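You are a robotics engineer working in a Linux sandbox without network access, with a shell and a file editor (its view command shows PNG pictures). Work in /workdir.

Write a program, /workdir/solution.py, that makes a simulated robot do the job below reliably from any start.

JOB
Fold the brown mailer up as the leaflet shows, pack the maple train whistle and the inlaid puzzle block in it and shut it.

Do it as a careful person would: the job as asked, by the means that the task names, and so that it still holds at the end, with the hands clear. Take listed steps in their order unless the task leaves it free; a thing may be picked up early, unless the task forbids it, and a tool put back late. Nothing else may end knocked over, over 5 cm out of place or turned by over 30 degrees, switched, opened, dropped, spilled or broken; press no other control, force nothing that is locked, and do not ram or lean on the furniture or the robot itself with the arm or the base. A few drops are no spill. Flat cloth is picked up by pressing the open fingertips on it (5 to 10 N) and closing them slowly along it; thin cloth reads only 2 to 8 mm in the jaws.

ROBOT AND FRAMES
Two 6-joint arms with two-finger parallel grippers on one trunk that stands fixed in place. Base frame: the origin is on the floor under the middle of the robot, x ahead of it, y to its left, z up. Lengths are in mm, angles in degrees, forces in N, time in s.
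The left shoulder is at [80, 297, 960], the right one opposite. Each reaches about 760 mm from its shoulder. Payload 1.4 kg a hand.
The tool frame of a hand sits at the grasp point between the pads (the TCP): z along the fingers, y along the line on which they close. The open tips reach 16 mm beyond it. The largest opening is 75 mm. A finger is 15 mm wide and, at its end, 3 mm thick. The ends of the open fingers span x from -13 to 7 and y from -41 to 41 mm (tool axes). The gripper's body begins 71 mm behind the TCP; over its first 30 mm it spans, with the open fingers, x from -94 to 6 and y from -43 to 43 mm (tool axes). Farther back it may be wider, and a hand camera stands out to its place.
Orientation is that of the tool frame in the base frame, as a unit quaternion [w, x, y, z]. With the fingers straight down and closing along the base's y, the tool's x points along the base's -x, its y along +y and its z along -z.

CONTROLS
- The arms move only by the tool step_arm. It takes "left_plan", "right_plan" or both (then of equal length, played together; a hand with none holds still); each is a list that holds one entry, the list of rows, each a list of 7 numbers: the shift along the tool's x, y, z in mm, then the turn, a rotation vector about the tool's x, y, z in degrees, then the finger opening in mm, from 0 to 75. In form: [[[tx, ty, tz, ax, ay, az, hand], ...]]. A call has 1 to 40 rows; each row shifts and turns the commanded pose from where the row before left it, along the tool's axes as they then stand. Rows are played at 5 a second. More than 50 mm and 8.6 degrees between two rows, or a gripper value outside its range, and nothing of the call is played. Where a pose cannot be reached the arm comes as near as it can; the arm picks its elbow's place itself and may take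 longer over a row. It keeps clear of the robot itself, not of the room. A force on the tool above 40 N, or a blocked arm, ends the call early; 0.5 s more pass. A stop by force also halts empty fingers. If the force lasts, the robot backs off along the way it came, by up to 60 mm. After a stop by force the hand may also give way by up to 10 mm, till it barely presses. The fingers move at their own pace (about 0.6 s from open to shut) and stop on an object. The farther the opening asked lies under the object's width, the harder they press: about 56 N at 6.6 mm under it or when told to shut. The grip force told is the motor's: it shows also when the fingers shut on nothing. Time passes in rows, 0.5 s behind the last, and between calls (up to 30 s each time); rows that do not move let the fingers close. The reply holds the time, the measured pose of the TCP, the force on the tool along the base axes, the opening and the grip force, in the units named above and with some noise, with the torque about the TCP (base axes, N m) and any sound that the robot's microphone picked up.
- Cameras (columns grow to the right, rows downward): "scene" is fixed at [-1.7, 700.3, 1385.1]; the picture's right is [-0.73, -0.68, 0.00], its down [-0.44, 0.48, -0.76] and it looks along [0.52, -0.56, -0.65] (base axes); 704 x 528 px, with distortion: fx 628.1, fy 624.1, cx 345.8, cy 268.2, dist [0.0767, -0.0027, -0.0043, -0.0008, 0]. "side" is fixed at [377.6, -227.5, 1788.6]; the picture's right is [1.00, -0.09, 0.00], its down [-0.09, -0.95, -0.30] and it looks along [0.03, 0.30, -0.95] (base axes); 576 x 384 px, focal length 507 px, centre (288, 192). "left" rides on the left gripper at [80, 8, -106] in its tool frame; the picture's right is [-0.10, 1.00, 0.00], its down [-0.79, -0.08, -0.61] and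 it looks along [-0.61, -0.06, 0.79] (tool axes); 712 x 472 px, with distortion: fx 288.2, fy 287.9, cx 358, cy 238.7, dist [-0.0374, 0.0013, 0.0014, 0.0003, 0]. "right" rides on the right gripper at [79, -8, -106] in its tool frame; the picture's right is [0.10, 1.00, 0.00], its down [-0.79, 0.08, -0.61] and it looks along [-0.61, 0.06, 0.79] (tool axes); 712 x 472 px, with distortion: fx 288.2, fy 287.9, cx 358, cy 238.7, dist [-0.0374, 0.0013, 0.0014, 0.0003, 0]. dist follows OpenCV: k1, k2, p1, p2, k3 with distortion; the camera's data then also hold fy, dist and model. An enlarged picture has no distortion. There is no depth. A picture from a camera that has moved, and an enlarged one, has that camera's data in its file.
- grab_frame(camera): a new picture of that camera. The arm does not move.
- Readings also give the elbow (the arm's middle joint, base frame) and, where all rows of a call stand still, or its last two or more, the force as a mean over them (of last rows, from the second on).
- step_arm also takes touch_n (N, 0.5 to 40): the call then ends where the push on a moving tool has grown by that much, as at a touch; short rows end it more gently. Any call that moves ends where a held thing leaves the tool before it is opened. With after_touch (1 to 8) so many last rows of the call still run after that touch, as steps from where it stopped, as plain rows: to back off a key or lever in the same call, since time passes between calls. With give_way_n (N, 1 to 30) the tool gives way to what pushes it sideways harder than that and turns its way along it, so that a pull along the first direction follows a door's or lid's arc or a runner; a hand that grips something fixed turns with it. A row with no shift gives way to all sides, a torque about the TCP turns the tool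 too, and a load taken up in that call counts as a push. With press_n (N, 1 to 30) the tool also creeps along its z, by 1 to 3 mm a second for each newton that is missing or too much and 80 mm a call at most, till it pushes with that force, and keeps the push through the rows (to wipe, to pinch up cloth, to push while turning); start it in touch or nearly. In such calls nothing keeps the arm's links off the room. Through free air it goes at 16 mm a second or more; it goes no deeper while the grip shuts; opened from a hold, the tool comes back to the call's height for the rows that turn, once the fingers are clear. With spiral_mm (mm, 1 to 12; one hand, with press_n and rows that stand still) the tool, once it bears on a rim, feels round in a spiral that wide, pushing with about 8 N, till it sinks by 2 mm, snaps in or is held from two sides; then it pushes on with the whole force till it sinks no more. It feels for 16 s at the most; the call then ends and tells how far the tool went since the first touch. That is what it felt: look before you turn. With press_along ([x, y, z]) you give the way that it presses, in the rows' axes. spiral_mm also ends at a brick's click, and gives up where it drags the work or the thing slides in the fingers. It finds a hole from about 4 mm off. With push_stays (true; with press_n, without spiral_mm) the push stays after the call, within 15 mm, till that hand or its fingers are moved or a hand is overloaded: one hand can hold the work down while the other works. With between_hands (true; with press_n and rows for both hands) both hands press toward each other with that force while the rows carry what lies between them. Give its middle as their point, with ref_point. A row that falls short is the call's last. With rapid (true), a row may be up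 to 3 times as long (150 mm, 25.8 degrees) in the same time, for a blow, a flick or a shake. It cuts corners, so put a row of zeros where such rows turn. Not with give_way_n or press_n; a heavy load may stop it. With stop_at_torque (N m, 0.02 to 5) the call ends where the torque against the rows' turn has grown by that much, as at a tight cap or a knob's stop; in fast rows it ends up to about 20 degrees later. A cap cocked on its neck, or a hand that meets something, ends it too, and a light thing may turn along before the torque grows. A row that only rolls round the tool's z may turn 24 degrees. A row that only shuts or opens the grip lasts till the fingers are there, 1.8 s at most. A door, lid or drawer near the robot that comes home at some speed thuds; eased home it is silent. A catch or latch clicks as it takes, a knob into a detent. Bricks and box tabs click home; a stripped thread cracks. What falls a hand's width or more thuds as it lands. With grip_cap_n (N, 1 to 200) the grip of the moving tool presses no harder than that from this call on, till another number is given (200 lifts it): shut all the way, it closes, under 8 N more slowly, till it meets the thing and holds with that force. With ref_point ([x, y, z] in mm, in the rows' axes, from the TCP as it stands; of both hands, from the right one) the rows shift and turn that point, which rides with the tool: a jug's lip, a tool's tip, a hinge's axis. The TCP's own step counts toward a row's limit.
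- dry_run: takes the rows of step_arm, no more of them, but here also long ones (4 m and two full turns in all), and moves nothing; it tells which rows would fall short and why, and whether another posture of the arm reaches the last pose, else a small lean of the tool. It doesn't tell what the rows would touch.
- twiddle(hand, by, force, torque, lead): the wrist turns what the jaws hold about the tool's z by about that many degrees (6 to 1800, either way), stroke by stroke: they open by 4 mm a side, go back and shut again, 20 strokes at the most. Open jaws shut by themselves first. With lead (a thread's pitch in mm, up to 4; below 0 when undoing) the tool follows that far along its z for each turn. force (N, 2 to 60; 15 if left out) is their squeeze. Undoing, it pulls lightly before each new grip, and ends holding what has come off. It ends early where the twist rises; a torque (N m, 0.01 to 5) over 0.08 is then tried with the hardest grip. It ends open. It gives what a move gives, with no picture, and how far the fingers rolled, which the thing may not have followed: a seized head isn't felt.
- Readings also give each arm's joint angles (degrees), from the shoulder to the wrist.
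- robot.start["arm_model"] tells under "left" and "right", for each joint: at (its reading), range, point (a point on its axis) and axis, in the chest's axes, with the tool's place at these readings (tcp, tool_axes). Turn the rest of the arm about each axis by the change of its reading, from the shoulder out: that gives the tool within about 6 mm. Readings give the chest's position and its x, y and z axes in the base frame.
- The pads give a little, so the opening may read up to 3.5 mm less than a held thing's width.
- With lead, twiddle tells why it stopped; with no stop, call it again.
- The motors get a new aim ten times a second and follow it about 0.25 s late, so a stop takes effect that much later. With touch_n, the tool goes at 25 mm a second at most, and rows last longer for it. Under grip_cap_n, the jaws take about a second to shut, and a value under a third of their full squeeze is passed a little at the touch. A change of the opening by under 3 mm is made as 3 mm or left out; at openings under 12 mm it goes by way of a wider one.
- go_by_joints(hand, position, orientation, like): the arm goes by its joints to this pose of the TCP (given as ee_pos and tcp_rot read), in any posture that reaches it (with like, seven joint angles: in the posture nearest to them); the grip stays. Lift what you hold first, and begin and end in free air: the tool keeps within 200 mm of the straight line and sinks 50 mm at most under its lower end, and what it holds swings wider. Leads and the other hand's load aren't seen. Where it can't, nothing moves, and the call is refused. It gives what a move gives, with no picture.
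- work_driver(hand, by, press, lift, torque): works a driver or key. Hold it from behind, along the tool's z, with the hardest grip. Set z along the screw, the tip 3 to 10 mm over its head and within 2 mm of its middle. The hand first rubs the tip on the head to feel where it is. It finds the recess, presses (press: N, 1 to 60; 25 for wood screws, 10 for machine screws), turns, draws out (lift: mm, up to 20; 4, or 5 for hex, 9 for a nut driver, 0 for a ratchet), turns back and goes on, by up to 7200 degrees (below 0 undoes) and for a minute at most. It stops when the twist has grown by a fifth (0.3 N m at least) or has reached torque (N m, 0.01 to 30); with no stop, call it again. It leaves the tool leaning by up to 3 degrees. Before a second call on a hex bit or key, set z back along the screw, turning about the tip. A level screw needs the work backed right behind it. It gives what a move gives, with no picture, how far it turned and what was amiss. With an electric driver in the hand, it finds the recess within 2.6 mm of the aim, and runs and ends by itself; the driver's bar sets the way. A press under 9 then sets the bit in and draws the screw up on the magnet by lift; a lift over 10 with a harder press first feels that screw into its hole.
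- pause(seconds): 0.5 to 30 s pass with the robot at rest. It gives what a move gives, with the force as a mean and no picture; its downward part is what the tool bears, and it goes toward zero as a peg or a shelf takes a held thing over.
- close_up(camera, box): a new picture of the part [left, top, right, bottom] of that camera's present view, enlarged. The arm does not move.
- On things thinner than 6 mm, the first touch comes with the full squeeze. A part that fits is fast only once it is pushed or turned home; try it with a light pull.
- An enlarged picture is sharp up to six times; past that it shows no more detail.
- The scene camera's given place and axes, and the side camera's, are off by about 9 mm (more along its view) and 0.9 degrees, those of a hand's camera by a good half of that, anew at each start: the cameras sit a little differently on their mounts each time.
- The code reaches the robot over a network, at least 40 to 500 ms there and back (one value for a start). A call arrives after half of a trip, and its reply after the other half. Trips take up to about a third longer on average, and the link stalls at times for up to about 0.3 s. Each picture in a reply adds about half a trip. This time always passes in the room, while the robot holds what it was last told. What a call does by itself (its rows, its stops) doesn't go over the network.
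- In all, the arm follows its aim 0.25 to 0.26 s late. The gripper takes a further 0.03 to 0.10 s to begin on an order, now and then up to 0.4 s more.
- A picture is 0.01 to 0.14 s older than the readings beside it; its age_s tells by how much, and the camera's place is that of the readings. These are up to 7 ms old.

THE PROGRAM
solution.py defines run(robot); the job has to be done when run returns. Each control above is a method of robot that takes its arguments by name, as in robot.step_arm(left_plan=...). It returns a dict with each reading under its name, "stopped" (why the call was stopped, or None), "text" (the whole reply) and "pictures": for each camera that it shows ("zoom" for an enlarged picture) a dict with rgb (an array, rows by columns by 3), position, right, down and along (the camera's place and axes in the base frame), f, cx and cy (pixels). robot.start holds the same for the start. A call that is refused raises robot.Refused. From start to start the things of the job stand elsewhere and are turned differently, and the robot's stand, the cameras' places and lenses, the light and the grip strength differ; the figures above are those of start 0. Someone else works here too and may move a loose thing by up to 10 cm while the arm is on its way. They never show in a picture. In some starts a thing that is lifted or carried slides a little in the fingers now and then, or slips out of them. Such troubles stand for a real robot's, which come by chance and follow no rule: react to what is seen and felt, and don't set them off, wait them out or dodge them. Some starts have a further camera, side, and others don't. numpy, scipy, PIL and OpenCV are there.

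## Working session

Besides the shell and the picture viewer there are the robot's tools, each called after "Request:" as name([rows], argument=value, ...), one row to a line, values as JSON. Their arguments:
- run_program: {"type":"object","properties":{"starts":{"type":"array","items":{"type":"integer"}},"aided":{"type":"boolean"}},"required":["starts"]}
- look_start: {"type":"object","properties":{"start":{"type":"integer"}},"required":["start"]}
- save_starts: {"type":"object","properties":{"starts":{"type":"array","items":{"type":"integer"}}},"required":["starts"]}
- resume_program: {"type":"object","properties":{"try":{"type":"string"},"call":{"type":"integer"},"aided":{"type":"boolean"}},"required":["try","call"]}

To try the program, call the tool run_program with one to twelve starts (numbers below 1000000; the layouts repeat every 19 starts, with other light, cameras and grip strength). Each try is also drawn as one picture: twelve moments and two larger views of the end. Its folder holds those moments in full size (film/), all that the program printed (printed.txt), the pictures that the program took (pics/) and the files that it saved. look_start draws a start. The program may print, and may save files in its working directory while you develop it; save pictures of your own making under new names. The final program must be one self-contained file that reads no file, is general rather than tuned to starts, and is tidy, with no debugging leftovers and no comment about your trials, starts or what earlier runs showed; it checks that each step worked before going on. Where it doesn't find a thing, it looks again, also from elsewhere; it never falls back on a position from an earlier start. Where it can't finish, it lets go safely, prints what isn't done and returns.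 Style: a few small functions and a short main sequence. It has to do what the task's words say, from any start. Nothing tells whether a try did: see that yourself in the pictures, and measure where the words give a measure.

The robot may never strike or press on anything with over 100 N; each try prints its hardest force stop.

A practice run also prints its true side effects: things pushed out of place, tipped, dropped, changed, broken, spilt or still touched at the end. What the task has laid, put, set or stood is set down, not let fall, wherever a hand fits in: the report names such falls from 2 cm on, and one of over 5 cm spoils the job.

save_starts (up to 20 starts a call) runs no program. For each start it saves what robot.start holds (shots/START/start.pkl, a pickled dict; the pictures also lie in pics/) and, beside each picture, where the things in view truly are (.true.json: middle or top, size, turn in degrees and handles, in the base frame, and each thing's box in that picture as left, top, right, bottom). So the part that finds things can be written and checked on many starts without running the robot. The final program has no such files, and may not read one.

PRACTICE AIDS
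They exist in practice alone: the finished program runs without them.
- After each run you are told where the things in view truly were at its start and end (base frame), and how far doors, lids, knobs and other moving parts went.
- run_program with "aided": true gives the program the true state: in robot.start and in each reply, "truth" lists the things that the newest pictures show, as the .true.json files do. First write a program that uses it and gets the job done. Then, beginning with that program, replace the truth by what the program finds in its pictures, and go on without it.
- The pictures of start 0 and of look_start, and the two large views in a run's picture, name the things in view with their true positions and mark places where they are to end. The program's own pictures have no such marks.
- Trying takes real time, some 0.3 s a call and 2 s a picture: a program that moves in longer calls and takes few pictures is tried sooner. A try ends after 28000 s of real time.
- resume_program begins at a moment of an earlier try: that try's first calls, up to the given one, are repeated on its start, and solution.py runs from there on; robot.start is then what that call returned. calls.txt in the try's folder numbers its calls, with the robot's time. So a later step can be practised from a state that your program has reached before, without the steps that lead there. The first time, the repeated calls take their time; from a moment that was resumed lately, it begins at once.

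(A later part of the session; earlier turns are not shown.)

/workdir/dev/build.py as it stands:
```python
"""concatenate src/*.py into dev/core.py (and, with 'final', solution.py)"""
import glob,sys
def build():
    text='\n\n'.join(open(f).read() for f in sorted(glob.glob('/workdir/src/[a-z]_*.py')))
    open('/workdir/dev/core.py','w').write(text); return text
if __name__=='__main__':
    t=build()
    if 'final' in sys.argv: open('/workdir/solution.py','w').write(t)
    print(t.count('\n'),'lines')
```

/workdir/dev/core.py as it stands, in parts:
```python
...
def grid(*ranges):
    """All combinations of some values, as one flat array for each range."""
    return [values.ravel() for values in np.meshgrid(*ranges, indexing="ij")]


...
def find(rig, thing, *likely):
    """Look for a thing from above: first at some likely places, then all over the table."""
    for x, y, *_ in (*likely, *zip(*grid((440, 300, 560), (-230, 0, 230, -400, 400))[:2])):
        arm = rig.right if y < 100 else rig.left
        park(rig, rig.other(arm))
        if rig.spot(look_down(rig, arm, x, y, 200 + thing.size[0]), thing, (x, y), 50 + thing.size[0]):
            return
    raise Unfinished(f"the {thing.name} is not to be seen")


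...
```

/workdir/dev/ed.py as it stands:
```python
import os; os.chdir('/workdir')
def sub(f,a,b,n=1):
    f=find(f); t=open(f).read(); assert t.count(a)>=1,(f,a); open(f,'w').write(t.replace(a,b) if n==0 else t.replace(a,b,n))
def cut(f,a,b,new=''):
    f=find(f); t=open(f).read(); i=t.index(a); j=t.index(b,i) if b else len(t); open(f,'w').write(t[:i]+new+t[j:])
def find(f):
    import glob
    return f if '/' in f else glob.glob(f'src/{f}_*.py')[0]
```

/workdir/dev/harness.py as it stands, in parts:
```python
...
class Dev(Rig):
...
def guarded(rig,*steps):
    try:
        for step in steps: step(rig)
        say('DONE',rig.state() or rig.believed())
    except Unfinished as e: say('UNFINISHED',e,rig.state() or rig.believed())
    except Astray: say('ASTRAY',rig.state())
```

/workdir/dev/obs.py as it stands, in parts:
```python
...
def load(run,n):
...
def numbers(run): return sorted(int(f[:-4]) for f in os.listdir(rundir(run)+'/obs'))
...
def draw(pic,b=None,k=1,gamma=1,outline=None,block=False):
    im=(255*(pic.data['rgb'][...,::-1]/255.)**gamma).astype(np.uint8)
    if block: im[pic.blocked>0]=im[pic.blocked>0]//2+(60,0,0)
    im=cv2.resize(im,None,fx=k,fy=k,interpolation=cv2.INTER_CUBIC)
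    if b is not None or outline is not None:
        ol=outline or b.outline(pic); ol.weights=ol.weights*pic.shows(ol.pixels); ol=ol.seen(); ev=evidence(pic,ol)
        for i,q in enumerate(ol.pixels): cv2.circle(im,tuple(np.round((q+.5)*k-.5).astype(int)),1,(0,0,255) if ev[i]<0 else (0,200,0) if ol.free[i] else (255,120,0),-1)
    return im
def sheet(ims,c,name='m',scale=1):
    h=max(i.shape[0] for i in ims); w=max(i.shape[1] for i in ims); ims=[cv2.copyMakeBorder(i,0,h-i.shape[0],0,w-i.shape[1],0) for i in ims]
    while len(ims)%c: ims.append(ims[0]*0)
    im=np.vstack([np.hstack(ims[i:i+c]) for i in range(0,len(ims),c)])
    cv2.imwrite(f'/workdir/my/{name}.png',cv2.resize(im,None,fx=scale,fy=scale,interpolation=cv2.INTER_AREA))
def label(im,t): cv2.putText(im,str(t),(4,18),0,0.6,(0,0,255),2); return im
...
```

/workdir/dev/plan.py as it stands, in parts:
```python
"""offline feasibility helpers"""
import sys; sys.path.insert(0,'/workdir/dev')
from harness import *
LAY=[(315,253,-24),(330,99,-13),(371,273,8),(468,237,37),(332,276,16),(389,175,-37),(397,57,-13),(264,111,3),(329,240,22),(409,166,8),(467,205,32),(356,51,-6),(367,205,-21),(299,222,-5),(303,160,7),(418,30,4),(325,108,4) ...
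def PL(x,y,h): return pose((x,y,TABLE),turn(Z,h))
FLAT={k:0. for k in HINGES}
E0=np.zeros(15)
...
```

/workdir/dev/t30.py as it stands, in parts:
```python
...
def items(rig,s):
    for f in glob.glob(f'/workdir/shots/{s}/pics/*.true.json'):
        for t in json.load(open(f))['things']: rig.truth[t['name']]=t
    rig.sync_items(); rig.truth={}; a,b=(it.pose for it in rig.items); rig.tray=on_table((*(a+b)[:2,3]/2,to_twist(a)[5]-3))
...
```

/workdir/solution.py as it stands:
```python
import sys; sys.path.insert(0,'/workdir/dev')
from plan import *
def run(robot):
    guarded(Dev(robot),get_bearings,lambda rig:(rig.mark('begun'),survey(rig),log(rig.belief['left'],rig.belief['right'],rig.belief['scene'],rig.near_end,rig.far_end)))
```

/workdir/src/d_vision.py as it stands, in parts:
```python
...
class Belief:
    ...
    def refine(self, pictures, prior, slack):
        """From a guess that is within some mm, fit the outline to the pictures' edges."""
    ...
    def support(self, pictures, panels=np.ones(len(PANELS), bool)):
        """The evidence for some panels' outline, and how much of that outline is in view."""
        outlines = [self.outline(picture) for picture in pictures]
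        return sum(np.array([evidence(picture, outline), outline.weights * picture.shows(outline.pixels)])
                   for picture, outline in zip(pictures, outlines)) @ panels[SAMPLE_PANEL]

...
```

```bash
cd /workdir; cat runs/063*/log.txt | cut -c1-420
```

```text
resync left [ 0.3 -0.2 -0.1 -0.   0.2  0.2]
resync right [ 0.1 -0.4  0.1  0.  -0.3 -0.1]
learn left 386/457
learn right 306/332
learn right 245/309
learn right 279/348
learn right 320/360
learn right 337/350
learn left 396/402
learn left 333/313
learn left 249/250
learn left 354/357
learn left 318/342
learn left 290/303
learn left 386/457
learn scene 243/268
[34] spot tray 0.87 [ 489.2 -212.1] 76
gauge [-5.4  1.6 -0. ]
MARK begun 35 t=116  | [389. 175. -37.] z741 t0 04:48
[42] t=147 seen 0.90  | [385. 176. -37.] 
[-0.8 -0.  -0.4  2.  -0.4  4.3  1.1  3.6  1.   1.2 -3.1  8.1  0.5  0.  -0.2  0.4  0.  -0.2  0.   0.2 -0. ] [-0.4 -0.4  0.1  6.3 -0.5  1.8 20.6  0.1 -2.8  0.6  0.6  8.4  0.1 -0.   0.   0.  -0.5 -0.2  0.1 -0.   0. ] [-2.   2.9 -8.2 -0.4  0.1  0.4  0.   0.  -0.  -0.   0.   0. ] 208.34509251691685 657.9725837993573
DONE  | [389. 175. -37.] z741 t0
resync left [ 0.1 -0.3 -0.2  0.   0.1 -0.2]
resync right [ 0.1 -0.2  0.  -0.1  0.3  0.2]
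learn left 356/369
learn right 303/346
learn right 346/365
learn right 280/308
learn right 293/326
learn right 234/235
learn right 297/319
learn left 310/337
learn left 383/405
!! platform 25 left 2
learn left 226/224
!! platform 27 left 1
learn left 247/248
learn left 295/308
learn left 256/309
learn left 355/368
learn scene 215/245
[36] spot tray 0.35 !! not seen
[38] spot tray 0.01 !! not seen
[41] spot tray 0.01 !! not seen
[44] spot tray 0.37 !! not seen
[47] spot tray 0.00 !! not seen
[50] spot tray 0.76 [ 273.9 -261.6] -51
gauge [-1.4 -1.8 -0.5]
MARK begun 51 t=150  | [264. 111.   3.] z741 t0 04:48
[58] t=174 seen 0.93  | [263. 109.   3.] 
[-0.3 -1.4  1.3 -2.4  0.1 -1.3 -6.6 -4.6  3.2 -0.7 -2.   0.6 -0.3 -0.   0.  -0.1  0.2 -0.3 -0.   0.   0. ] [ -0.   -0.6  -0.   -1.9   1.   -1.8 -13.1  -0.2   0.9   1.2  -1.6  -6.4  -0.1   0.1  -0.   -0.    0.   -0.    0.    0.   -0. ] [ -4.1  -2.5 -13.7   0.2  -0.3   0.2  -0.1  -0.1   0.1   0.   -0.    0. ] 140.2381692444452 556.3752447745464
DONE  | [264. 111.   3.] z741 t0
```

```bash
cd /workdir/dev; cat > /tmp/e1.py <<'EOF'
from ed import *
sub('f','for x, y, *_ in (*likely, *zip(*grid((440, 300, 560), (-230, 0, 230, -400, 400))[:2])):','for x, y, *_ in (*likely, *((x, y) for y in (-230, 0, 230, -400, 400) for x in (420, 290, 550))):')
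open('solution.py','w').write('''import sys; sys.path.insert(0,'/workdir/dev')
from plan import *
def run(robot):
    guarded(Dev(robot),steps)
''')
EOF
python3 - < /tmp/e1.py; python3 build.py
```

```text
1927 lines
```

Request:
run_program(starts=[39,40,41,44,45,46,48,51], aided=true)

```text
start 39: the program ran to its end; ended at 2423 s after 672 calls; force stops 0; side effects: toy mailer lid is still touched; toy mailer left dust is still touched; picture: runs/064_start39/film.png
truly, at the start (base frame, mm): brown mailer middle [330.0, 99.0, 741.0], turned -103.0 degrees; maple train whistle middle [310.0, -261.0, 752.0], turned 172.0 degrees; brown mailer inside top [334.0, 98.0, 743.0], turned -103.0 degrees; inlaid puzzle block middle [293.0, -346.0, 752.0], turned 165.0 degrees; order tray middle [302.0, -305.0, 746.0], turned 169.0 degrees; brown mailer front wall middle [244.0, 118.0, 741.0], turned to 0.0 degrees (shut 90.0, open 0.0); brown mailer back wall middle [417.0, 80.0, 741.0], turned to -0.0 degrees (shut 90.0, open 0.0); brown mailer left outer wall middle [358.0, 224.0, 741.0], turned to -0.0 degrees (shut 90.0, open 0.0); brown mailer right outer wall middle [303.0, -26.0, 741.0], turned to -0.0 degrees (shut 90.0, open 0.0); brown mailer left front ear middle [272.0, 236.0, 741.0], turned to -0.0 degrees (shut 90.0, open 0.0); brown mailer right front ear middle [219.0, 0.0, 741.0], turned to -0.0 degrees (shut 90.0, open 0.0); brown mailer right inner wall middle [289.0, -89.0, 741.0], turned to 0.0 degrees (shut 90.0, open 0.0); brown mailer left back ear middle [442.0, 199.0, 741.0], turned to 0.0 degrees (shut 90.0, open 0.0); brown mailer right back ear middle [389.0, -38.0, 741.0], turned to 0.0 degrees (shut 90.0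, open 0.0); brown mailer left wall top middle [365.0, 256.0, 741.0], turned to 0.0 degrees (shut 90.0, open 0.0); brown mailer right wall top middle [296.0, -58.0, 741.0], turned to 0.0 degrees (shut 90.0, open 0.0)
truly, at the end (base frame, mm): brown mailer middle [376.0, 61.0, 743.0], turned -87.0 degrees; maple train whistle middle [412.0, 52.0, 753.0], turned -86.0 degrees; brown mailer inside top [380.0, 61.0, 744.0], turned -87.0 degrees; inlaid puzzle block middle [362.0, 32.0, 752.0], turned -86.0 degrees; brown mailer left lid wing middle [431.0, 128.0, 861.0], turned to 172.0 degrees (shut 90.0, open 0.0); brown mailer lid middle [437.0, 63.0, 859.0], turned to -1.4 degrees (shut 90.0, open 0.0); brown mailer left wall top middle [371.0, 156.0, 804.0], turned to 79.1 degrees (shut 90.0, open 0.0); brown mailer left back ear middle [404.0, 158.0, 772.0], turned to 89.5 degrees (shut 90.0, open 0.0); brown mailer tuck flap middle [421.0, 61.0, 935.0], turned to 45.7 degrees (shut 90.0, open 0.0); brown mailer left inner wall middle [371.0, 152.0, 775.0], turned to 100.1 degrees (shut 90.0, open 0.0); brown mailer left outer wall middle [371.0, 159.0, 774.0], turned to 89.6 degrees (shut 90.0, open 0.0); brown mailer back wall middle [435.0, 64.0, 772.0], turned to 89.6 degrees (shut 90.0, open 0.0); brown mailer front wall middle [317.0, 58.0, 772.0], turned to 89.9 degrees (shut 90.0, open 0.0); brown mailer right lid wing middle [421.0, -32.0, 860.0], turned to 71.4 degrees (shut 90.0, open 0.0); brown mailer right wall top middle [381.0, -35.0, 801.0], turned to 78.7 degrees (shut 90.0, open 0.0); brown mailer right back ear middle [414.0, -32.0, 770.0], turned to 89.5 degrees (shut 90.0, open 0.0)
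truly, parts that move: brown mailer front wall turns from 90 (shut) to 0 (open) degrees: 0 at the start, -0.2 to 138.4 on the way, 89.9 at the end; brown mailer back wall turns from 90 (shut) to 0 (open) degrees: -0 at the start, -0.5 to 147.6 on the way, 89.6 at the end; brown mailer left outer wall turns from 90 (shut) to 0 (open) degrees: -0 at the start, -0.1 to 90.5 on the way, 89.6 at the end; brown mailer right outer wall turns from 90 (shut) to 0 (open) degrees: -0 at the start, -0.3 to 90.5 on the way, 89.6 at the end; brown mailer left front ear turns from 90 (shut) to 0 (open) degrees: -0 at the start, -34.4 to 150.3 on the way, 89.5 at the end; brown mailer right front ear turns from 90 (shut) to 0 (open) degrees: -0 at the start, -5.4 to 159.5 on the way, 89.5 at the end; brown mailer right inner wall turns from 90 (shut) to 0 (open) degrees: 0 at the start, 0 to 110.1 on the way, 100.5 at the end; brown mailer left back ear turns from 90 (shut) to 0 (open) degrees: 0 at the start, -31.8 to 152.6 on the way, 89.5 at the end
UNFINISHED the mailer cannot be made out F=90 B=90 tuck=46 LO=90 LT=79 LI=100 Lf=90 Lb=90 LW=172 RO=90 RT=79 RI=100 Rf=90 Rb=90 RW=71 | [376.  61.   3.] z743 t1

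start 40: the program ran to its end; ended at 2137 s after 628 calls; force stops 0; side effects: toy mailer lid is still touched; toy mailer left dust is still touched; picture: runs/064_start40/film.png
truly, at the start (base frame, mm): brown mailer middle [371.0, 273.0, 741.0], turned -82.0 degrees; maple train whistle middle [478.0, -200.0, 752.0], turned -73.0 degrees; brown mailer inside top [375.0, 273.0, 743.0], turned -82.0 degrees; inlaid puzzle block middle [562.0, -179.0, 752.0], turned -80.0 degrees; brown mailer front wall middle [283.0, 261.0, 741.0], turned to 0.0 degrees (shut 90.0, open 0.0); brown mailer right front ear middle [301.0, 141.0, 741.0], turned to -0.0 degrees (shut 90.0, open 0.0); brown mailer left front ear middle [268.0, 381.0, 741.0], turned to -0.0 degrees (shut 90.0, open 0.0); brown mailer right outer wall middle [388.0, 146.0, 741.0], turned to -0.0 degrees (shut 90.0, open 0.0); brown mailer back wall middle [459.0, 285.0, 741.0], turned to -0.0 degrees (shut 90.0, open 0.0); brown mailer left outer wall middle [353.0, 400.0, 741.0], turned to -0.0 degrees (shut 90.0, open 0.0); brown mailer right wall top middle [393.0, 114.0, 741.0], turned to 0.0 degrees (shut 90.0, open 0.0); brown mailer left wall top middle [349.0, 432.0, 741.0], turned to 0.0 degrees (shut 90.0, open 0.0); brown mailer right back ear middle [474.0, 165.0, 741.0], turned to 0.0 degrees (shut 90.0, open 0.0); brown mailer left back ear middle [441.0, 405.0, 741.0], turned to 0.0 degrees (shut 90.0, open 0.0); brown mailer right inner wall middle [397.0, 82.0, 741.0], turned to 0.0 degrees (shut 90.0, open 0.0); brown mailer left inner wall middle [344.0, 464.0, 741.0], turned to 0.0 degrees (shut 90.0, open 0.0)
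truly, at the end (base frame, mm): brown mailer middle [383.0, 69.0, 742.0], turned -86.0 degrees; maple train whistle middle [419.0, 65.0, 752.0], turned -88.0 degrees; brown mailer inside top [387.0, 70.0, 743.0], turned -86.0 degrees; inlaid puzzle block middle [368.0, 51.0, 752.0], turned -87.0 degrees; brown mailer left lid wing middle [438.0, 138.0, 859.0], turned to 172.0 degrees (shut 90.0, open 0.0); brown mailer lid middle [445.0, 73.0, 858.0], turned to -1.8 degrees (shut 90.0, open 0.0); brown mailer left wall top middle [377.0, 164.0, 802.0], turned to 77.7 degrees (shut 90.0, open 0.0); brown mailer left back ear middle [410.0, 166.0, 770.0], turned to 89.5 degrees (shut 90.0, open 0.0); brown mailer left inner wall middle [377.0, 160.0, 773.0], turned to 101.4 degrees (shut 90.0, open 0.0); brown mailer tuck flap middle [429.0, 72.0, 934.0], turned to 46.4 degrees (shut 90.0, open 0.0); brown mailer left outer wall middle [377.0, 167.0, 772.0], turned to 89.7 degrees (shut 90.0, open 0.0); brown mailer back wall middle [442.0, 73.0, 771.0], turned to 89.7 degrees (shut 90.0, open 0.0); brown mailer left front ear middle [344.0, 162.0, 770.0], turned to 89.5 degrees (shut 90.0, open 0.0); brown mailer front wall middle [324.0, 65.0, 771.0], turned to 89.9 degrees (shut 90.0, open 0.0); brown mailer right lid wing middle [430.0, -22.0, 860.0], turned to 70.7 degrees (shut 90.0, open 0.0); brown mailer right wall top middle [389.0, -26.0, 801.0], turned to 79.7 degrees (shut 90.0, open 0.0)
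truly, parts that move: brown mailer front wall turns from 90 (shut) to 0 (open) degrees: 0 at the start, -1.6 to 137.4 on the way, 89.9 at the end; brown mailer right front ear turns from 90 (shut) to 0 (open) degrees: -0 at the start, -3.9 to 161 on the way, 89.5 at the end; brown mailer left front ear turns from 90 (shut) to 0 (open) degrees: -0 at the start, -34.6 to 155.6 on the way, 89.5 at the end; brown mailer right outer wall turns from 90 (shut) to 0 (open) degrees: -0 at the start, -0.3 to 90.5 on the way, 89.6 at the end; brown mailer back wall turns from 90 (shut) to 0 (open) degrees: -0 at the start, -0.6 to 146.8 on the way, 89.7 at the end; brown mailer left outer wall turns from 90 (shut) to 0 (open) degrees: -0 at the start, -0 to 90.5 on the way, 89.7 at the end; brown mailer right wall top turns from 90 (shut) to 0 (open) degrees: 0 at the start, 0 to 81 on the way, 79.7 at the end; brown mailer left wall top turns from 90 (shut) to 0 (open) degrees: 0 at the start, 0 to 80 on the way, 77.7 at the end
UNFINISHED the mailer cannot be made out F=90 B=90 tuck=46 LO=90 LT=78 LI=101 Lf=90 Lb=90 LW=172 RO=90 RT=80 RI=100 Rf=90 Rb=90 RW=71 | [383.  69.   4.] z742 t0

start 41: the program ran to its end; ended at 2295 s after 686 calls; force stops 0; side effects: none; picture: runs/064_start41/film.png
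truly, at the start (base frame, mm): brown mailer middle [468.0, 237.0, 741.0], turned -53.0 degrees; maple train whistle middle [461.0, -93.0, 752.0], turned -146.0 degrees; brown mailer inside top [471.0, 239.0, 743.0], turned -53.0 degrees; inlaid puzzle block middle [506.0, -168.0, 752.0], turned -153.0 degrees; brown mailer left front ear middle [325.0, 280.0, 741.0], turned to -0.0 degrees (shut 90.0, open 0.0); brown mailer front wall middle [398.0, 183.0, 741.0], turned to 0.0 degrees (shut 90.0, open 0.0); brown mailer left outer wall middle [390.0, 339.0, 741.0], turned to -0.0 degrees (shut 90.0, open 0.0); brown mailer left wall top middle [370.0, 365.0, 741.0], turned to 0.0 degrees (shut 90.0, open 0.0); brown mailer left inner wall middle [351.0, 391.0, 741.0], turned to 0.0 degrees (shut 90.0, open 0.0); brown mailer left back ear middle [464.0, 386.0, 741.0], turned to 0.0 degrees (shut 90.0, open 0.0); brown mailer right front ear middle [472.0, 88.0, 741.0], turned to -0.0 degrees (shut 90.0, open 0.0); brown mailer back wall middle [539.0, 291.0, 741.0], turned to -0.0 degrees (shut 90.0, open 0.0); brown mailer right outer wall middle [546.0, 135.0, 741.0], turned to -0.0 degrees (shut 90.0, open 0.0); brown mailer right wall top middle [566.0, 109.0, 741.0], turned to 0.0 degrees (shut 90.0, open 0.0); brown mailer left lid wing middle [542.0, 431.0, 741.0], turned to 0.0 degrees (shut 90.0, open 0.0); brown mailer right back ear middle [611.0, 194.0, 741.0], turned to 0.0 degrees (shut 90.0, open 0.0)
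truly, at the end (base frame, mm): brown mailer middle [384.0, 99.0, 741.0], turned -89.0 degrees; maple train whistle middle [419.0, 94.0, 751.0], turned -88.0 degrees; brown mailer inside top [388.0, 99.0, 743.0], turned -89.0 degrees; inlaid puzzle block middle [366.0, 72.0, 751.0], turned -90.0 degrees; brown mailer left wall top middle [383.0, 194.0, 801.0], turned to 79.5 degrees (shut 90.0, open 0.0); brown mailer left front ear middle [350.0, 194.0, 770.0], turned to 89.5 degrees (shut 90.0, open 0.0); brown mailer left outer wall middle [383.0, 197.0, 771.0], turned to 89.6 degrees (shut 90.0, open 0.0); brown mailer left inner wall middle [383.0, 190.0, 773.0], turned to 99.7 degrees (shut 90.0, open 0.0); brown mailer left lid wing middle [383.0, 181.0, 777.0], turned to 103.2 degrees (shut 90.0, open 0.0); brown mailer left back ear middle [415.0, 194.0, 769.0], turned to 89.5 degrees (shut 90.0, open 0.0); brown mailer front wall middle [324.0, 98.0, 771.0], turned to 89.3 degrees (shut 90.0, open 0.0); brown mailer tuck flap middle [328.0, 98.0, 770.0], turned to 88.2 degrees (shut 90.0, open 0.0); brown mailer lid middle [384.0, 99.0, 798.0], turned to 91.3 degrees (shut 90.0, open 0.0)
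truly, parts that move: brown mailer left front ear turns from 90 (shut) to 0 (open) degrees: -0 at the start, -34.3 to 150.4 on the way, 89.5 at the end; brown mailer front wall turns from 90 (shut) to 0 (open) degrees: 0 at the start, -0.9 to 136.3 on the way, 89.3 at the end; brown mailer left outer wall turns from 90 (shut) to 0 (open) degrees: -0 at the start, -0 to 90.5 on the way, 89.6 at the end; brown mailer left wall top turns from 90 (shut) to 0 (open) degrees: 0 at the start, -0.1 to 79.7 on the way, 79.5 at the end; brown mailer left inner wall turns from 90 (shut) to 0 (open) degrees: 0 at the start, -0.1 to 108.9 on the way, 99.7 at the end; brown mailer left back ear turns from 90 (shut) to 0 (open) degrees: 0 at the start, -36.4 to 152.2 on the way, 89.5 at the end; brown mailer right front ear turns from 90 (shut) to 0 (open) degrees: -0 at the start, -2.4 to 163.3 on the way, 89.5 at the end; brown mailer back wall turns from 90 (shut) to 0 (open) degrees: -0 at the start, -0.1 to 147.9 on the way, 91 at the end
DONE F=89 B=91 lid=91 tuck=88 LO=90 LT=80 LI=100 Lf=90 Lb=90 LW=103 RW=103 | [384.  99.   1.] z741 t0

start 44: the program ran to its end; ended at 2417 s after 764 calls; force stops 1, the hardest at 40 N; side effects: none; picture: runs/064_start44/film.png
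truly, at the start (base frame, mm): brown mailer middle [397.0, 57.0, 741.0], turned -103.0 degrees; maple train whistle middle [540.0, -360.0, 752.0], turned -71.0 degrees; brown mailer inside top [401.0, 56.0, 743.0], turned -103.0 degrees; inlaid puzzle block middle [623.0, -336.0, 752.0], turned -78.0 degrees; brown mailer front wall middle [311.0, 76.0, 741.0], turned to 0.0 degrees (shut 90.0, open 0.0); brown mailer left front ear middle [340.0, 194.0, 741.0], turned to -0.0 degrees (shut 90.0, open 0.0); brown mailer right front ear middle [285.0, -42.0, 741.0], turned to -0.0 degrees (shut 90.0, open 0.0); brown mailer left outer wall middle [426.0, 181.0, 741.0], turned to -0.0 degrees (shut 90.0, open 0.0); brown mailer right outer wall middle [369.0, -68.0, 741.0], turned to -0.0 degrees (shut 90.0, open 0.0); brown mailer left wall top middle [434.0, 213.0, 741.0], turned to 0.0 degrees (shut 90.0, open 0.0); brown mailer back wall middle [484.0, 37.0, 741.0], turned to -0.0 degrees (shut 90.0, open 0.0); brown mailer right wall top middle [361.0, -100.0, 741.0], turned to 0.0 degrees (shut 90.0, open 0.0); brown mailer left inner wall middle [441.0, 245.0, 741.0], turned to 0.0 degrees (shut 90.0, open 0.0); brown mailer left back ear middle [510.0, 155.0, 741.0], turned to 0.0 degrees (shut 90.0, open 0.0); brown mailer right back ear middle [455.0, -81.0, 741.0], turned to 0.0 degrees (shut 90.0, open 0.0); brown mailer right inner wall middle [354.0, -132.0, 741.0], turned to 0.0 degrees (shut 90.0, open 0.0)
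truly, at the end (base frame, mm): brown mailer middle [377.0, 226.0, 741.0], turned -68.0 degrees; maple train whistle middle [417.0, 239.0, 751.0], turned -68.0 degrees; brown mailer inside top [381.0, 227.0, 743.0], turned -68.0 degrees; inlaid puzzle block middle [378.0, 205.0, 751.0], turned -69.0 degrees; brown mailer left lid wing middle [374.0, 313.0, 855.0], turned to 103.1 degrees (shut 90.0, open 0.0); brown mailer left wall top middle [342.0, 314.0, 801.0], turned to 79.4 degrees (shut 90.0, open 0.0); brown mailer tuck flap middle [399.0, 235.0, 932.0], turned to 35.9 degrees (shut 90.0, open 0.0); brown mailer left front ear middle [312.0, 302.0, 770.0], turned to 89.5 degrees (shut 90.0, open 0.0); brown mailer left outer wall middle [341.0, 318.0, 771.0], turned to 89.6 degrees (shut 90.0, open 0.0); brown mailer left inner wall middle [344.0, 311.0, 773.0], turned to 99.8 degrees (shut 90.0, open 0.0); brown mailer left back ear middle [373.0, 327.0, 770.0], turned to 89.5 degrees (shut 90.0, open 0.0); brown mailer lid middle [424.0, 245.0, 857.0], turned to 8.9 degrees (shut 90.0, open 0.0); brown mailer front wall middle [322.0, 204.0, 771.0], turned to 89.9 degrees (shut 90.0, open 0.0); brown mailer back wall middle [432.0, 248.0, 771.0], turned to 89.8 degrees (shut 90.0, open 0.0); brown mailer right lid wing middle [435.0, 160.0, 855.0], turned to 103.1 degrees (shut 90.0, open 0.0); brown mailer right wall top middle [412.0, 137.0, 801.0], turned to 79.5 degrees (shut 90.0, open 0.0)
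truly, parts that move: brown mailer front wall turns from 90 (shut) to 0 (open) degrees: 0 at the start, -0.8 to 137.3 on the way, 89.9 at the end; brown mailer left front ear turns from 90 (shut) to 0 (open) degrees: -0 at the start, -34.9 to 155.5 on the way, 89.5 at the end; brown mailer right front ear turns from 90 (shut) to 0 (open) degrees: -0 at the start, -3.7 to 153 on the way, 89.5 at the end; brown mailer left outer wall turns from 90 (shut) to 0 (open) degrees: -0 at the start, -0 to 90.5 on the way, 89.6 at the end; brown mailer right outer wall turns from 90 (shut) to 0 (open) degrees: -0 at the start, -0.2 to 90.5 on the way, 89.6 at the end; brown mailer left wall top turns from 90 (shut) to 0 (open) degrees: 0 at the start, 0 to 82.5 on the way, 79.4 at the end; brown mailer back wall turns from 90 (shut) to 0 (open) degrees: -0 at the start, -0.4 to 147.6 on the way, 89.8 at the end; brown mailer right wall top turns from 90 (shut) to 0 (open) degrees: 0 at the start, 0 to 91.5 on the way, 79.5 at the end
UNFINISHED the mailer cannot be made out F=90 B=90 lid=9 tuck=36 LO=90 LT=79 LI=100 Lf=90 Lb=90 LW=103 RO=90 RT=80 RI=100 Rf=90 Rb=90 RW=103 | [377. 226.  22.] z741 t0

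start 45: the program ran to its end; ended at 2248 s after 720 calls; force stops 0; side effects: none; picture: runs/064_start45/film.png
truly, at the start (base frame, mm): brown mailer middle [264.0, 111.0, 741.0], turned -87.0 degrees; maple train whistle middle [251.0, -220.0, 752.0], turned -139.0 degrees; brown mailer inside top [268.0, 112.0, 743.0], turned -87.0 degrees; inlaid puzzle block middle [305.0, -288.0, 752.0], turned -146.0 degrees; brown mailer back wall middle [352.0, 115.0, 741.0], turned to -0.0 degrees (shut 90.0, open 0.0); order tray middle [279.0, -255.0, 746.0], turned -142.0 degrees; brown mailer right back ear middle [356.0, -6.0, 741.0], turned to 0.0 degrees (shut 90.0, open 0.0); brown mailer lid middle [439.0, 119.0, 741.0], turned to -0.0 degrees (shut 90.0, open 0.0); brown mailer right outer wall middle [269.0, -16.0, 741.0], turned to -0.0 degrees (shut 90.0, open 0.0); brown mailer right inner wall middle [272.0, -81.0, 741.0], turned to 0.0 degrees (shut 90.0, open 0.0); brown mailer left back ear middle [345.0, 236.0, 741.0], turned to 0.0 degrees (shut 90.0, open 0.0); brown mailer front wall middle [175.0, 107.0, 741.0], turned to 0.0 degrees (shut 90.0, open 0.0); brown mailer left outer wall middle [258.0, 239.0, 741.0], turned to -0.0 degrees (shut 90.0, open 0.0); brown mailer right lid wing middle [445.0, 11.0, 741.0], turned to 0.0 degrees (shut 90.0, open 0.0); brown mailer right wall top middle [271.0, -49.0, 741.0], turned to 0.0 degrees (shut 90.0, open 0.0); brown mailer left lid wing middle [435.0, 228.0, 741.0], turned to 0.0 degrees (shut 90.0, open 0.0)
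truly, at the end (base frame, mm): brown mailer middle [377.0, 75.0, 741.0], turned -89.0 degrees; maple train whistle middle [415.0, 65.0, 751.0], turned -88.0 degrees; brown mailer inside top [381.0, 75.0, 743.0], turned -89.0 degrees; inlaid puzzle block middle [362.0, 50.0, 751.0], turned -87.0 degrees; order tray middle [281.0, -258.0, 746.0], turned -142.0 degrees; brown mailer left wall top middle [376.0, 170.0, 801.0], turned to 78.9 degrees (shut 90.0, open 0.0); brown mailer left front ear middle [343.0, 170.0, 770.0], turned to 89.5 degrees (shut 90.0, open 0.0); brown mailer left outer wall middle [376.0, 173.0, 771.0], turned to 89.6 degrees (shut 90.0, open 0.0); brown mailer left inner wall middle [376.0, 166.0, 773.0], turned to 100.3 degrees (shut 90.0, open 0.0); brown mailer left lid wing middle [376.0, 157.0, 777.0], turned to 103.2 degrees (shut 90.0, open 0.0); brown mailer left back ear middle [408.0, 171.0, 769.0], turned to 89.5 degrees (shut 90.0, open 0.0)
truly, parts that move: brown mailer back wall turns from 90 (shut) to 0 (open) degrees: -0 at the start, -0.5 to 147.6 on the way, 91.3 at the end; brown mailer right back ear turns from 90 (shut) to 0 (open) degrees: 0 at the start, -27.8 to 153.6 on the way, 89.5 at the end; brown mailer lid turns from 90 (shut) to 0 (open) degrees: -0 at the start, -2.4 to 91 on the way, 91 at the end; brown mailer right outer wall turns from 90 (shut) to 0 (open) degrees: -0 at the start, -0.1 to 90.5 on the way, 89.5 at the end; brown mailer right inner wall turns from 90 (shut) to 0 (open) degrees: 0 at the start, 0 to 110.1 on the way, 91.9 at the end; brown mailer left back ear turns from 90 (shut) to 0 (open) degrees: 0 at the start, -32.6 to 153.3 on the way, 89.5 at the end; brown mailer front wall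 turns from 90 (shut) to 0 (open) degrees: 0 at the start, -1.2 to 137.3 on the way, 89.1 at the end; brown mailer left outer wall turns from 90 (shut) to 0 (open) degrees: -0 at the start, -0 to 90.5 on the way, 89.6 at the end
DONE F=89 B=91 lid=91 tuck=88 LO=90 LT=79 LI=100 Lf=90 Lb=90 LW=103 RW=103 | [377.  75.   1.] z741 t0

start 46: the program ran to its end; ended at 1644 s after 497 calls; force stops 2, the hardest at 42 N; side effects: toy mailer on the floor; picture: runs/064_start46/film.png
truly, at the start (base frame, mm): brown mailer middle [329.0, 240.0, 741.0], turned -68.0 degrees; maple train whistle middle [450.0, -77.0, 752.0], turned -133.0 degrees; brown mailer inside top [333.0, 241.0, 743.0], turned -68.0 degrees; inlaid puzzle block middle [511.0, -139.0, 752.0], turned -140.0 degrees; brown mailer front wall middle [248.0, 207.0, 741.0], turned to 0.0 degrees (shut 90.0, open 0.0); brown mailer back wall middle [412.0, 273.0, 741.0], turned to -0.0 degrees (shut 90.0, open 0.0); brown mailer left outer wall middle [282.0, 358.0, 741.0], turned to -0.0 degrees (shut 90.0, open 0.0); brown mailer right outer wall middle [377.0, 121.0, 741.0], turned to -0.0 degrees (shut 90.0, open 0.0); brown mailer left front ear middle [203.0, 319.0, 741.0], turned to -0.0 degrees (shut 90.0, open 0.0); brown mailer right front ear middle [294.0, 95.0, 741.0], turned to -0.0 degrees (shut 90.0, open 0.0); brown mailer left back ear middle [365.0, 384.0, 741.0], turned to 0.0 degrees (shut 90.0, open 0.0); brown mailer left wall top middle [269.0, 389.0, 741.0], turned to 0.0 degrees (shut 90.0, open 0.0); brown mailer right back ear middle [456.0, 160.0, 741.0], turned to 0.0 degrees (shut 90.0, open 0.0); brown mailer right wall top middle [390.0, 90.0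, 741.0], turned to 0.0 degrees (shut 90.0, open 0.0); brown mailer lid middle [492.0, 305.0, 741.0], turned to -0.0 degrees (shut 90.0, open 0.0); brown mailer left inner wall middle [257.0, 419.0, 741.0], turned to 0.0 degrees (shut 90.0, open 0.0)
truly, at the end (base frame, mm): brown mailer middle [-150.0, -632.0, 60.0], turned -81.0 degrees; maple train whistle middle [450.0, -77.0, 752.0], turned -133.0 degrees; inlaid puzzle block middle [511.0, -139.0, 752.0], turned -140.0 degrees; order tray middle [482.0, -109.0, 746.0], turned -136.0 degrees
truly, parts that move: brown mailer front wall turns from 90 (shut) to 0 (open) degrees: 0 at the start, -0.6 to 137.2 on the way, 87.5 at the end; brown mailer back wall turns from 90 (shut) to 0 (open) degrees: -0 at the start, -0.8 to 147.1 on the way, 89.9 at the end; brown mailer left outer wall turns from 90 (shut) to 0 (open) degrees: -0 at the start, -0 to 90.5 on the way, 89.8 at the end; brown mailer right outer wall turns from 90 (shut) to 0 (open) degrees: -0 at the start, -0.1 to 90.7 on the way, 12.1 at the end; brown mailer left front ear turns from 90 (shut) to 0 (open) degrees: -0 at the start, -34 to 155.6 on the way, 89.6 at the end; brown mailer right front ear turns from 90 (shut) to 0 (open) degrees: -0 at the start, -3.6 to 161.8 on the way, 88.4 at the end; brown mailer left back ear turns from 90 (shut) to 0 (open) degrees: 0 at the start, -31.9 to 155.5 on the way, 89.6 at the end; brown mailer left wall top turns from 90 (shut) to 0 (open) degrees: 0 at the start, -0.1 to 81.1 on the way, 73.8 at the end
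UNFINISHED the mailer cannot be made out F=88 B=90 LO=90 LT=74 LI=105 Lf=90 Lb=90 RO=12 Rf=88 Rb=90 RW=84 | [-150. -632.    9.] z60 t90

start 48: the program ran to its end; ended at 1888 s after 553 calls; force stops 0; side effects: none; picture: runs/064_start48/film.png
truly, at the start (base frame, mm): brown mailer middle [467.0, 205.0, 741.0], turned -58.0 degrees; maple train whistle middle [543.0, -120.0, 752.0], turned 130.0 degrees; brown mailer inside top [470.0, 207.0, 743.0], turned -58.0 degrees; inlaid puzzle block middle [473.0, -172.0, 752.0], turned 123.0 degrees; brown mailer front wall middle [392.0, 158.0, 741.0], turned to 0.0 degrees (shut 90.0, open 0.0); brown mailer left front ear middle [328.0, 261.0, 741.0], turned to -0.0 degrees (shut 90.0, open 0.0); brown mailer left outer wall middle [398.0, 313.0, 741.0], turned to -0.0 degrees (shut 90.0, open 0.0); brown mailer right front ear middle [457.0, 56.0, 741.0], turned to -0.0 degrees (shut 90.0, open 0.0); brown mailer left wall top middle [381.0, 341.0, 741.0], turned to 0.0 degrees (shut 90.0, open 0.0); brown mailer left inner wall middle [364.0, 368.0, 741.0], turned to 0.0 degrees (shut 90.0, open 0.0); brown mailer right outer wall middle [535.0, 97.0, 741.0], turned to -0.0 degrees (shut 90.0, open 0.0); brown mailer back wall middle [542.0, 252.0, 741.0], turned to -0.0 degrees (shut 90.0, open 0.0); brown mailer left back ear middle [476.0, 354.0, 741.0], turned to 0.0 degrees (shut 90.0, open 0.0); brown mailer right wall top middle [552.0, 69.0, 741.0], turned to 0.0 degrees (shut 90.0, open 0.0); brown mailer right back ear middle [605.0, 149.0, 741.0], turned to 0.0 degrees (shut 90.0, open 0.0); brown mailer right inner wall middle [570.0, 41.0, 741.0], turned to 0.0 degrees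 (shut 90.0, open 0.0)
truly, at the end (base frame, mm): brown mailer middle [391.0, 66.0, 741.0], turned -120.0 degrees; maple train whistle middle [543.0, -120.0, 752.0], turned 130.0 degrees; brown mailer inside top [394.0, 64.0, 743.0], turned -120.0 degrees; inlaid puzzle block middle [473.0, -172.0, 752.0], turned 123.0 degrees; brown mailer left front ear middle [409.0, 165.0, 770.0], turned to 89.5 degrees (shut 90.0, open 0.0); brown mailer left wall top middle [438.0, 148.0, 801.0], turned to 78.3 degrees (shut 90.0, open 0.0)
truly, parts that move: brown mailer front wall turns from 90 (shut) to 0 (open) degrees: 0 at the start, -1.6 to 136.8 on the way, 88.7 at the end; brown mailer left front ear turns from 90 (shut) to 0 (open) degrees: -0 at the start, -34.2 to 157.5 on the way, 89.5 at the end; brown mailer left outer wall turns from 90 (shut) to 0 (open) degrees: -0 at the start, -0 to 90.5 on the way, 89.6 at the end; brown mailer right front ear turns from 90 (shut) to 0 (open) degrees: -0 at the start, -3.1 to 159.9 on the way, 89.3 at the end; brown mailer left wall top turns from 90 (shut) to 0 (open) degrees: 0 at the start, 0 to 80.8 on the way, 78.3 at the end; brown mailer left inner wall turns from 90 (shut) to 0 (open) degrees: 0 at the start, 0 to 111.2 on the way, 100.9 at the end; brown mailer right outer wall turns from 90 (shut) to 0 (open) degrees: -0 at the start, -0.3 to 90.5 on the way, 51.7 at the end; brown mailer back wall turns from 90 (shut) to 0 (open) degrees: -0 at the start, -0.2 to 147.6 on the way, 89 at the end
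UNFINISHED the side walls' tabs have not all clicked home F=89 B=89 LO=90 LT=78 LI=101 Lf=90 Lb=90 RO=52 RT=51 RI=64 Rf=89 Rb=89 | [391.  66. -30.] z741 t0

start 51: the program ran to its end; ended at 2107 s after 545 calls; force stops 3, the hardest at 40 N; side effects: none; picture: runs/064_start51/film.png
truly, at the start (base frame, mm): brown mailer middle [299.0, 222.0, 741.0], turned -95.0 degrees; maple train whistle middle [495.0, -179.0, 752.0], turned 46.0 degrees; brown mailer inside top [303.0, 221.0, 743.0], turned -95.0 degrees; inlaid puzzle block middle [436.0, -115.0, 752.0], turned 39.0 degrees; brown mailer back wall middle [387.0, 213.0, 741.0], turned to -0.0 degrees (shut 90.0, open 0.0); brown mailer right back ear middle [374.0, 93.0, 741.0], turned to 0.0 degrees (shut 90.0, open 0.0); brown mailer right outer wall middle [287.0, 94.0, 741.0], turned to -0.0 degrees (shut 90.0, open 0.0); brown mailer lid middle [473.0, 205.0, 741.0], turned to -0.0 degrees (shut 90.0, open 0.0); brown mailer front wall middle [211.0, 230.0, 741.0], turned to -0.0 degrees (shut 90.0, open 0.0); brown mailer left back ear middle [397.0, 334.0, 741.0], turned to 0.0 degrees (shut 90.0, open 0.0); brown mailer right wall top middle [283.0, 61.0, 741.0], turned to 0.0 degrees (shut 90.0, open 0.0); brown mailer left outer wall middle [311.0, 349.0, 741.0], turned to -0.0 degrees (shut 90.0, open 0.0); brown mailer right lid wing middle [464.0, 97.0, 741.0], turned to 0.0 degrees (shut 90.0, open 0.0); brown mailer right front ear middle [200.0, 109.0, 741.0], turned to -0.0 degrees (shut 90.0, open 0.0); brown mailer left lid wing middle [485.0, 313.0, 741.0], turned to 0.0 degrees (shut 90.0, open 0.0); brown mailer right inner wall middle [280.0, 29.0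, 741.0], turned to 0.0 degrees (shut 90.0, open 0.0)
truly, at the end (base frame, mm): brown mailer middle [383.0, 75.0, 741.0], turned -119.0 degrees; maple train whistle middle [495.0, -179.0, 752.0], turned 46.0 degrees; brown mailer inside top [386.0, 73.0, 743.0], turned -119.0 degrees; inlaid puzzle block middle [436.0, -115.0, 752.0], turned 39.0 degrees; brown mailer left front ear middle [398.0, 174.0, 771.0], turned to 89.5 degrees (shut 90.0, open 0.0); brown mailer left wall top middle [428.0, 158.0, 801.0], turned to 89.4 degrees (shut 90.0, open 0.0); brown mailer left outer wall middle [430.0, 161.0, 771.0], turned to 89.5 degrees (shut 90.0, open 0.0); brown mailer left inner wall middle [426.0, 155.0, 772.0], turned to 89.9 degrees (shut 90.0, open 0.0); brown mailer left lid wing middle [490.0, 140.0, 859.0], turned to -0.7 degrees (shut 90.0, open 0.0); brown mailer front wall middle [330.0, 103.0, 771.0], turned to 87.8 degrees (shut 90.0, open 0.0)
truly, parts that move: brown mailer back wall turns from 90 (shut) to 0 (open) degrees: -0 at the start, -0.5 to 147.4 on the way, 88.3 at the end; brown mailer right back ear turns from 90 (shut) to 0 (open) degrees: 0 at the start, -27.6 to 154.1 on the way, 89.5 at the end; brown mailer right outer wall turns from 90 (shut) to 0 (open) degrees: -0 at the start, -0.4 to 90.4 on the way, 89.6 at the end; brown mailer lid turns from 90 (shut) to 0 (open) degrees: -0 at the start, -0.9 to 1.5 on the way, -0.1 at the end; brown mailer front wall turns from 90 (shut) to 0 (open) degrees: -0 at the start, -0.4 to 137.2 on the way, 87.8 at the end; brown mailer left back ear turns from 90 (shut) to 0 (open) degrees: 0 at the start, -30.8 to 143.2 on the way, 89.5 at the end; brown mailer right wall top turns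 from 90 (shut) to 0 (open) degrees: 0 at the start, 0 to 73.6 on the way, 70 at the end; brown mailer left outer wall turns from 90 (shut) to 0 (open) degrees: -0 at the start, -0 to 90.5 on the way, 89.5 at the end
UNFINISHED the side walls' tabs have not all clicked home F=88 B=88 RO=90 RT=70 RI=106 Rf=90 Rb=90 | [383.  75. -29.] z741 t0
```

```bash
cd /workdir; for d in runs/064*; do echo "== $d"; grep '!! [oUAn]\|?\|DONE\|UNFIN\|ASTRAY\|stopped\|REFUSED' $d/log.txt | grep -v '!! near' | sed 's/t=[0-9]* //; s/seen \([0-9.]*\) .*|/seen \1/' | cut -c1-120 | head -24; done
```

```text
== runs/064_start39
[245] seen 0.80 [422. 176. -17.] ?Rf=6/-1
[645] seen 0.41 [380.  63.   2.] ?RW=139/72
[647] glance 80/128 [0.5 0.  0.5] ?RW=118/72
[664] !! UNSEEN 0.25 lid=-4 tuck=47 LW=172 RW=118 | [380.  63.   2.] ?RW=118/71
[668] !! UNSEEN 0.22 lid=-4 tuck=47 LW=172 RW=118 | [380.  63.   2.] ?RW=118/71
[672] !! UNSEEN 0.29 lid=-4 tuck=47 LW=172 RW=118 | [380.  63.   2.] ?RW=118/71
UNFINISHED the mailer cannot be made out F=90 B=90 tuck=46 LO=90 LT=79 LI=100 Lf=90 Lb=90 LW=172 RO=90 RT=79 RI=100 Rf=9
== runs/064_start40
[415] seen 0.63 [364. 175.  21.] ?Rf=96/90
[620] !! UNSEEN 0.30 tuck=47 LW=173 RW=68 | [387.  69.   3.] 
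[624] !! UNSEEN 0.25 tuck=47 LW=173 RW=68 | [387.  69.   3.] 
[628] !! UNSEEN 0.28 tuck=47 LW=173 RW=68 | [387.  69.   3.] 
UNFINISHED the mailer cannot be made out F=90 B=90 tuck=46 LO=90 LT=78 LI=101 Lf=90 Lb=90 LW=172 RO=90 RT=80 RI=100 Rf=9
== runs/064_start41
[398] seen 0.57 [367. 209.  21.] ?Rf=98/90
DONE F=89 B=91 lid=91 tuck=88 LO=90 LT=80 LI=100 Lf=90 Lb=90 LW=103 RW=103 | [384.  99.   1.] z741 t0
== runs/064_start44
[228] seen 0.75 [429. 171. -16.] ?Lf=5/-2 ?Rf=5/-1
[276] glance 246/253 [ 2.9 -1.5  1.4] !! off [-1.9  4.6  0.4] 
[341] seen 0.54 [392. 194.  -0.] ?B=81/88 ?lid=8/-1
[343] glance 165/196 [ 1.8 -0.4  0. ] ?B=81/88 ?lid=7/-1
[523] spot puzzle block 0.00 !! not seen
[676] seen 0.48 [394.  61.   4.] !! off [-0.2  4.1  0.1] 
   >> 731 stopped in row 3 (left hand): the force on the tool passed its limit at 40 N (the readings are from after the 
[750] !! UNSEEN -0.51 lid=90 tuck=90 LW=103 RW=104 | [391.  64.   2.] !! off [  19.3 -158.1  -20.1] ?lid=90/9 ?tuck=90/3
[757] !! UNSEEN -0.45 lid=90 tuck=90 LW=103 RW=104 | [391.  64.   2.] !! off [  19.3 -158.1  -20.1] ?lid=90/9 ?tuck=90/3
[764] !! UNSEEN -0.22 lid=90 tuck=90 LW=103 RW=104 | [391.  64.   2.] !! off [  19.3 -158.1  -20.1] ?lid=90/9 ?tuck=90/3
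UNFINISHED the mailer cannot be made out F=90 B=90 lid=9 tuck=36 LO=90 LT=79 LI=100 Lf=90 Lb=90 LW=103 RO=90 RT=80 RI=10
== runs/064_start45
[355] seen 0.74 [398. 190.   0.] !! off [ 0.5 -4.1  0.8] ?Lf=96/90
[440] seen 0.69 [381. 102. -13.] !! off [ 0.4 -4.1  0.8] 
[442] glance 140/182 [ 0.4 -0.2  1.4] !! off [ 0.5 -4.   0.9] 
[671] seen 0.60 [386.  60.   3.] !! off [-0.2 -4.1  0.2] 
[673] glance 101/118 [ 0.2 -0.3  0.2] !! off [-0.3 -5.   0.1] 
   >> 701 stopped in row 5 (left hand): the held thing left the tool; the commanded pose is now the measured one
   >> 702 stopped in row 3 (left hand): the held thing left the tool; the commanded pose is now the measured one
DONE F=89 B=91 lid=91 tuck=88 LO=90 LT=79 LI=100 Lf=90 Lb=90 LW=103 RW=103 | [377.  75.   1.] z741 t0
== runs/064_start46
[323] glance 106/239 [ 5.2 -1.9 -1. ] ?F=84/74
[339] seen 0.69 [376. 250.  -5.] ?Rf=96/88
[342] glance 86/102 [ 0.4 -0.8 -0.8] ?Rf=96/88
[352] seen 0.74 [373. 251.  -5.] ?Rf=96/88
[354] glance 187/198 [-0.7 -1.4 -0.4] ?Rf=96/88
[367] seen 0.68 [373. 250.  -5.] ?Rf=96/88
[369] glance 139/149 [ 1.4 -0.1 -0.9] ?Rf=96/88
[382] seen 0.74 [374. 251.  -5.] ?Rf=96/88
[384] glance 151/210 [-0.  -0.4  0. ] ?Rf=96/88
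[394] glance 118/125 [ 1.7 -1.7 -0.6] ?Rf=96/88
[415] seen 0.70 [375. 247.  -5.] ?Rf=96/88
[460] seen 0.60 [359. 251.  22.] ?RO=43/50 ?Rf=88/97
[466] seen 0.61 [370. 170.  19.] !! off [-4.9  0.   0.8] ?Rf=88/97
[468] glance 139/315 [ 3.   0.2 -1.9] !! off [-5.9 -0.6  0.1] ?Rf=88/97
   >> 478 stopped in row 20 (right hand): the force on the tool passed its limit at 42 N (the readings are from after th
   >> 479 stopped in row 18 (right hand): the force on the tool passed its limit at 41 N (the readings are from after th
   >> 480 stopped in row 15 (right hand): the arm was blocked; the commanded pose is now the measured one
   >> 481 stopped (right hand): the held thing left the tool; the commanded pose is now the measured one
[486] !! UNSEEN -1.21 F=88 B=88 LO=89 RO=90 RI=90 Rf=88 Rb=90 RW=84 | [369. 169.  19.] !! off [ 31.1 368.4  61.1] ?RO=90
   >> 489 stopped in row 13 (left hand): the held thing left the tool; the commanded pose is now the measured one
[492] !! UNSEEN -1.27 F=88 B=88 LO=89 RO=90 RI=90 Rf=88 Rb=90 RW=84 | [369. 169.  19.] !! off [515.1 805.4  10.1] ?RO=90
[497] !! UNSEEN -1.33 F=88 B=88 LO=89 RO=90 RI=90 Rf=88 Rb=90 RW=84 | [369. 169.  19.] !! off [515.1 805.4  10.1] ?RO=90
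UNFINISHED the mailer cannot be made out F=88 B=90 LO=90 LT=74 LI=105 Lf=90 Lb=90 RO=12 Rf=88 Rb=90 RW=84 | [-150. -632.
== runs/064_start48
[323] glance 77/228 [ 5.6 -2.2 -1.8] ?F=84/74
[513] seen 0.53 [384.  64. -30.] ?RI=90/57
[515] !! ASTRAY glance 8.0 357.0 ?RI=90/57
[523] seen 0.53 [384.  64. -30.] ?RI=90/57
[525] !! ASTRAY glance 25.0 334.0 ?RI=90/57
[533] seen 0.54 [384.  64. -30.] ?RI=90/57
[535] !! ASTRAY glance 13.0 358.0 ?RI=90/57
[543] seen 0.54 [384.  64. -30.] ?RI=90/57
[545] !! ASTRAY glance 19.0 335.0 ?RI=90/57
[553] seen 0.54 [384.  64. -30.] ?RI=90/57
UNFINISHED the side walls' tabs have not all clicked home F=89 B=89 LO=90 LT=78 LI=101 Lf=90 Lb=90 RO=52 RT=51 RI=64 Rf=
== runs/064_start51
   >> 96 stopped in row 3 (left hand): the force on the tool passed its limit at 40 N (the readings are from after the s
   >> 97 stopped in row 4 (left hand): the force on the tool passed its limit at 40 N (the readings are from after the s
   >> 98 stopped in row 4 (left hand): the force on the tool passed its limit at 40 N (the readings are from after the s
[454] seen 0.62 [377.  65. -29.] !! off [-0.7 -4.3  0.5] 
[456] glance 211/316 [1.2 0.6 0.5] !! off [-1.1 -4.2  0.4] 
[465] glance 86/208 [ 1.2  0.7 -0.6] !! off [-1.6 -4.2  0.5] 
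[477] seen 0.65 [377.  65. -29.] !! off [ 0.1 -4.7  0.6] 
[479] glance 202/324 [1.4 0.5 0.4] !! off [-0.7 -4.6  0.5] 
[486] glance 93/209 [0.9 0.3 0. ] !! off [-1.  -4.5  0.5] 
[498] seen 0.66 [378.  65. -29.] !! off [ 0.3 -4.7  0.7] 
[500] glance 218/323 [1.4 0.3 0.6] !! off [-0.1 -4.1  0.6] 
[506] glance 86/208 [ 0.9  0.2 -0.1] !! off [-0.5 -4.   0.6] 
[520] seen 0.67 [378.  65. -29.] !! off [ 1.5 -4.4  0.8] 
[522] glance 217/317 [1.5 0.4 0.3] !! off [ 0.8 -4.   0.6] 
UNFINISHED the side walls' tabs have not all clicked home F=88 B=88 RO=90 RT=70 RI=106 Rf=90 Rb=90 | [383.  75. -29.] z7
```

```bash
cd /workdir/dev; sed -i "s#RUNS=.*#RUNS=[os.path.basename(d) for d in sorted(glob.glob('/workdir/runs/'+os.environ.get('RUN','064')+'*'))]#" obs.py; cat > t51.py <<'EOF'
"""show recorded pictures with the truthful outline: run:n ..."""
from obs import *
ims=[]; k=float(os.environ.get('K',1)); R=os.environ.get('RUN','064')
for a in sys.argv[1:]:
    r,n=a.split(':'); r=f'{R}_start{r}'; n=min((m for m in numbers(r)),key=lambda m:abs(m-int(n))); o=load(r,n); b=o['belief']
    if not os.environ.get('B'):
        for h,v in o['angles'].items(): b[h]=v
    g=deepcopy(b); g.refine([o['pic']],b,8); f,s=g.support([o['pic']])
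    ims.append(label(draw(o['pic'],None if os.environ.get('RAW') else g,k,.7,block=not os.environ.get('RAW')),f"{a} {n} {o['camera']} {f:.0f}/{s:.0f}"))
sheet(ims,min(len(ims),int(os.environ.get('C',3))),'m',float(os.environ.get('S',.8)))
EOF
python3 t51.py 40:618 40:620 39:643 39:662 39:664 41:640
```

```text
(no output)
```

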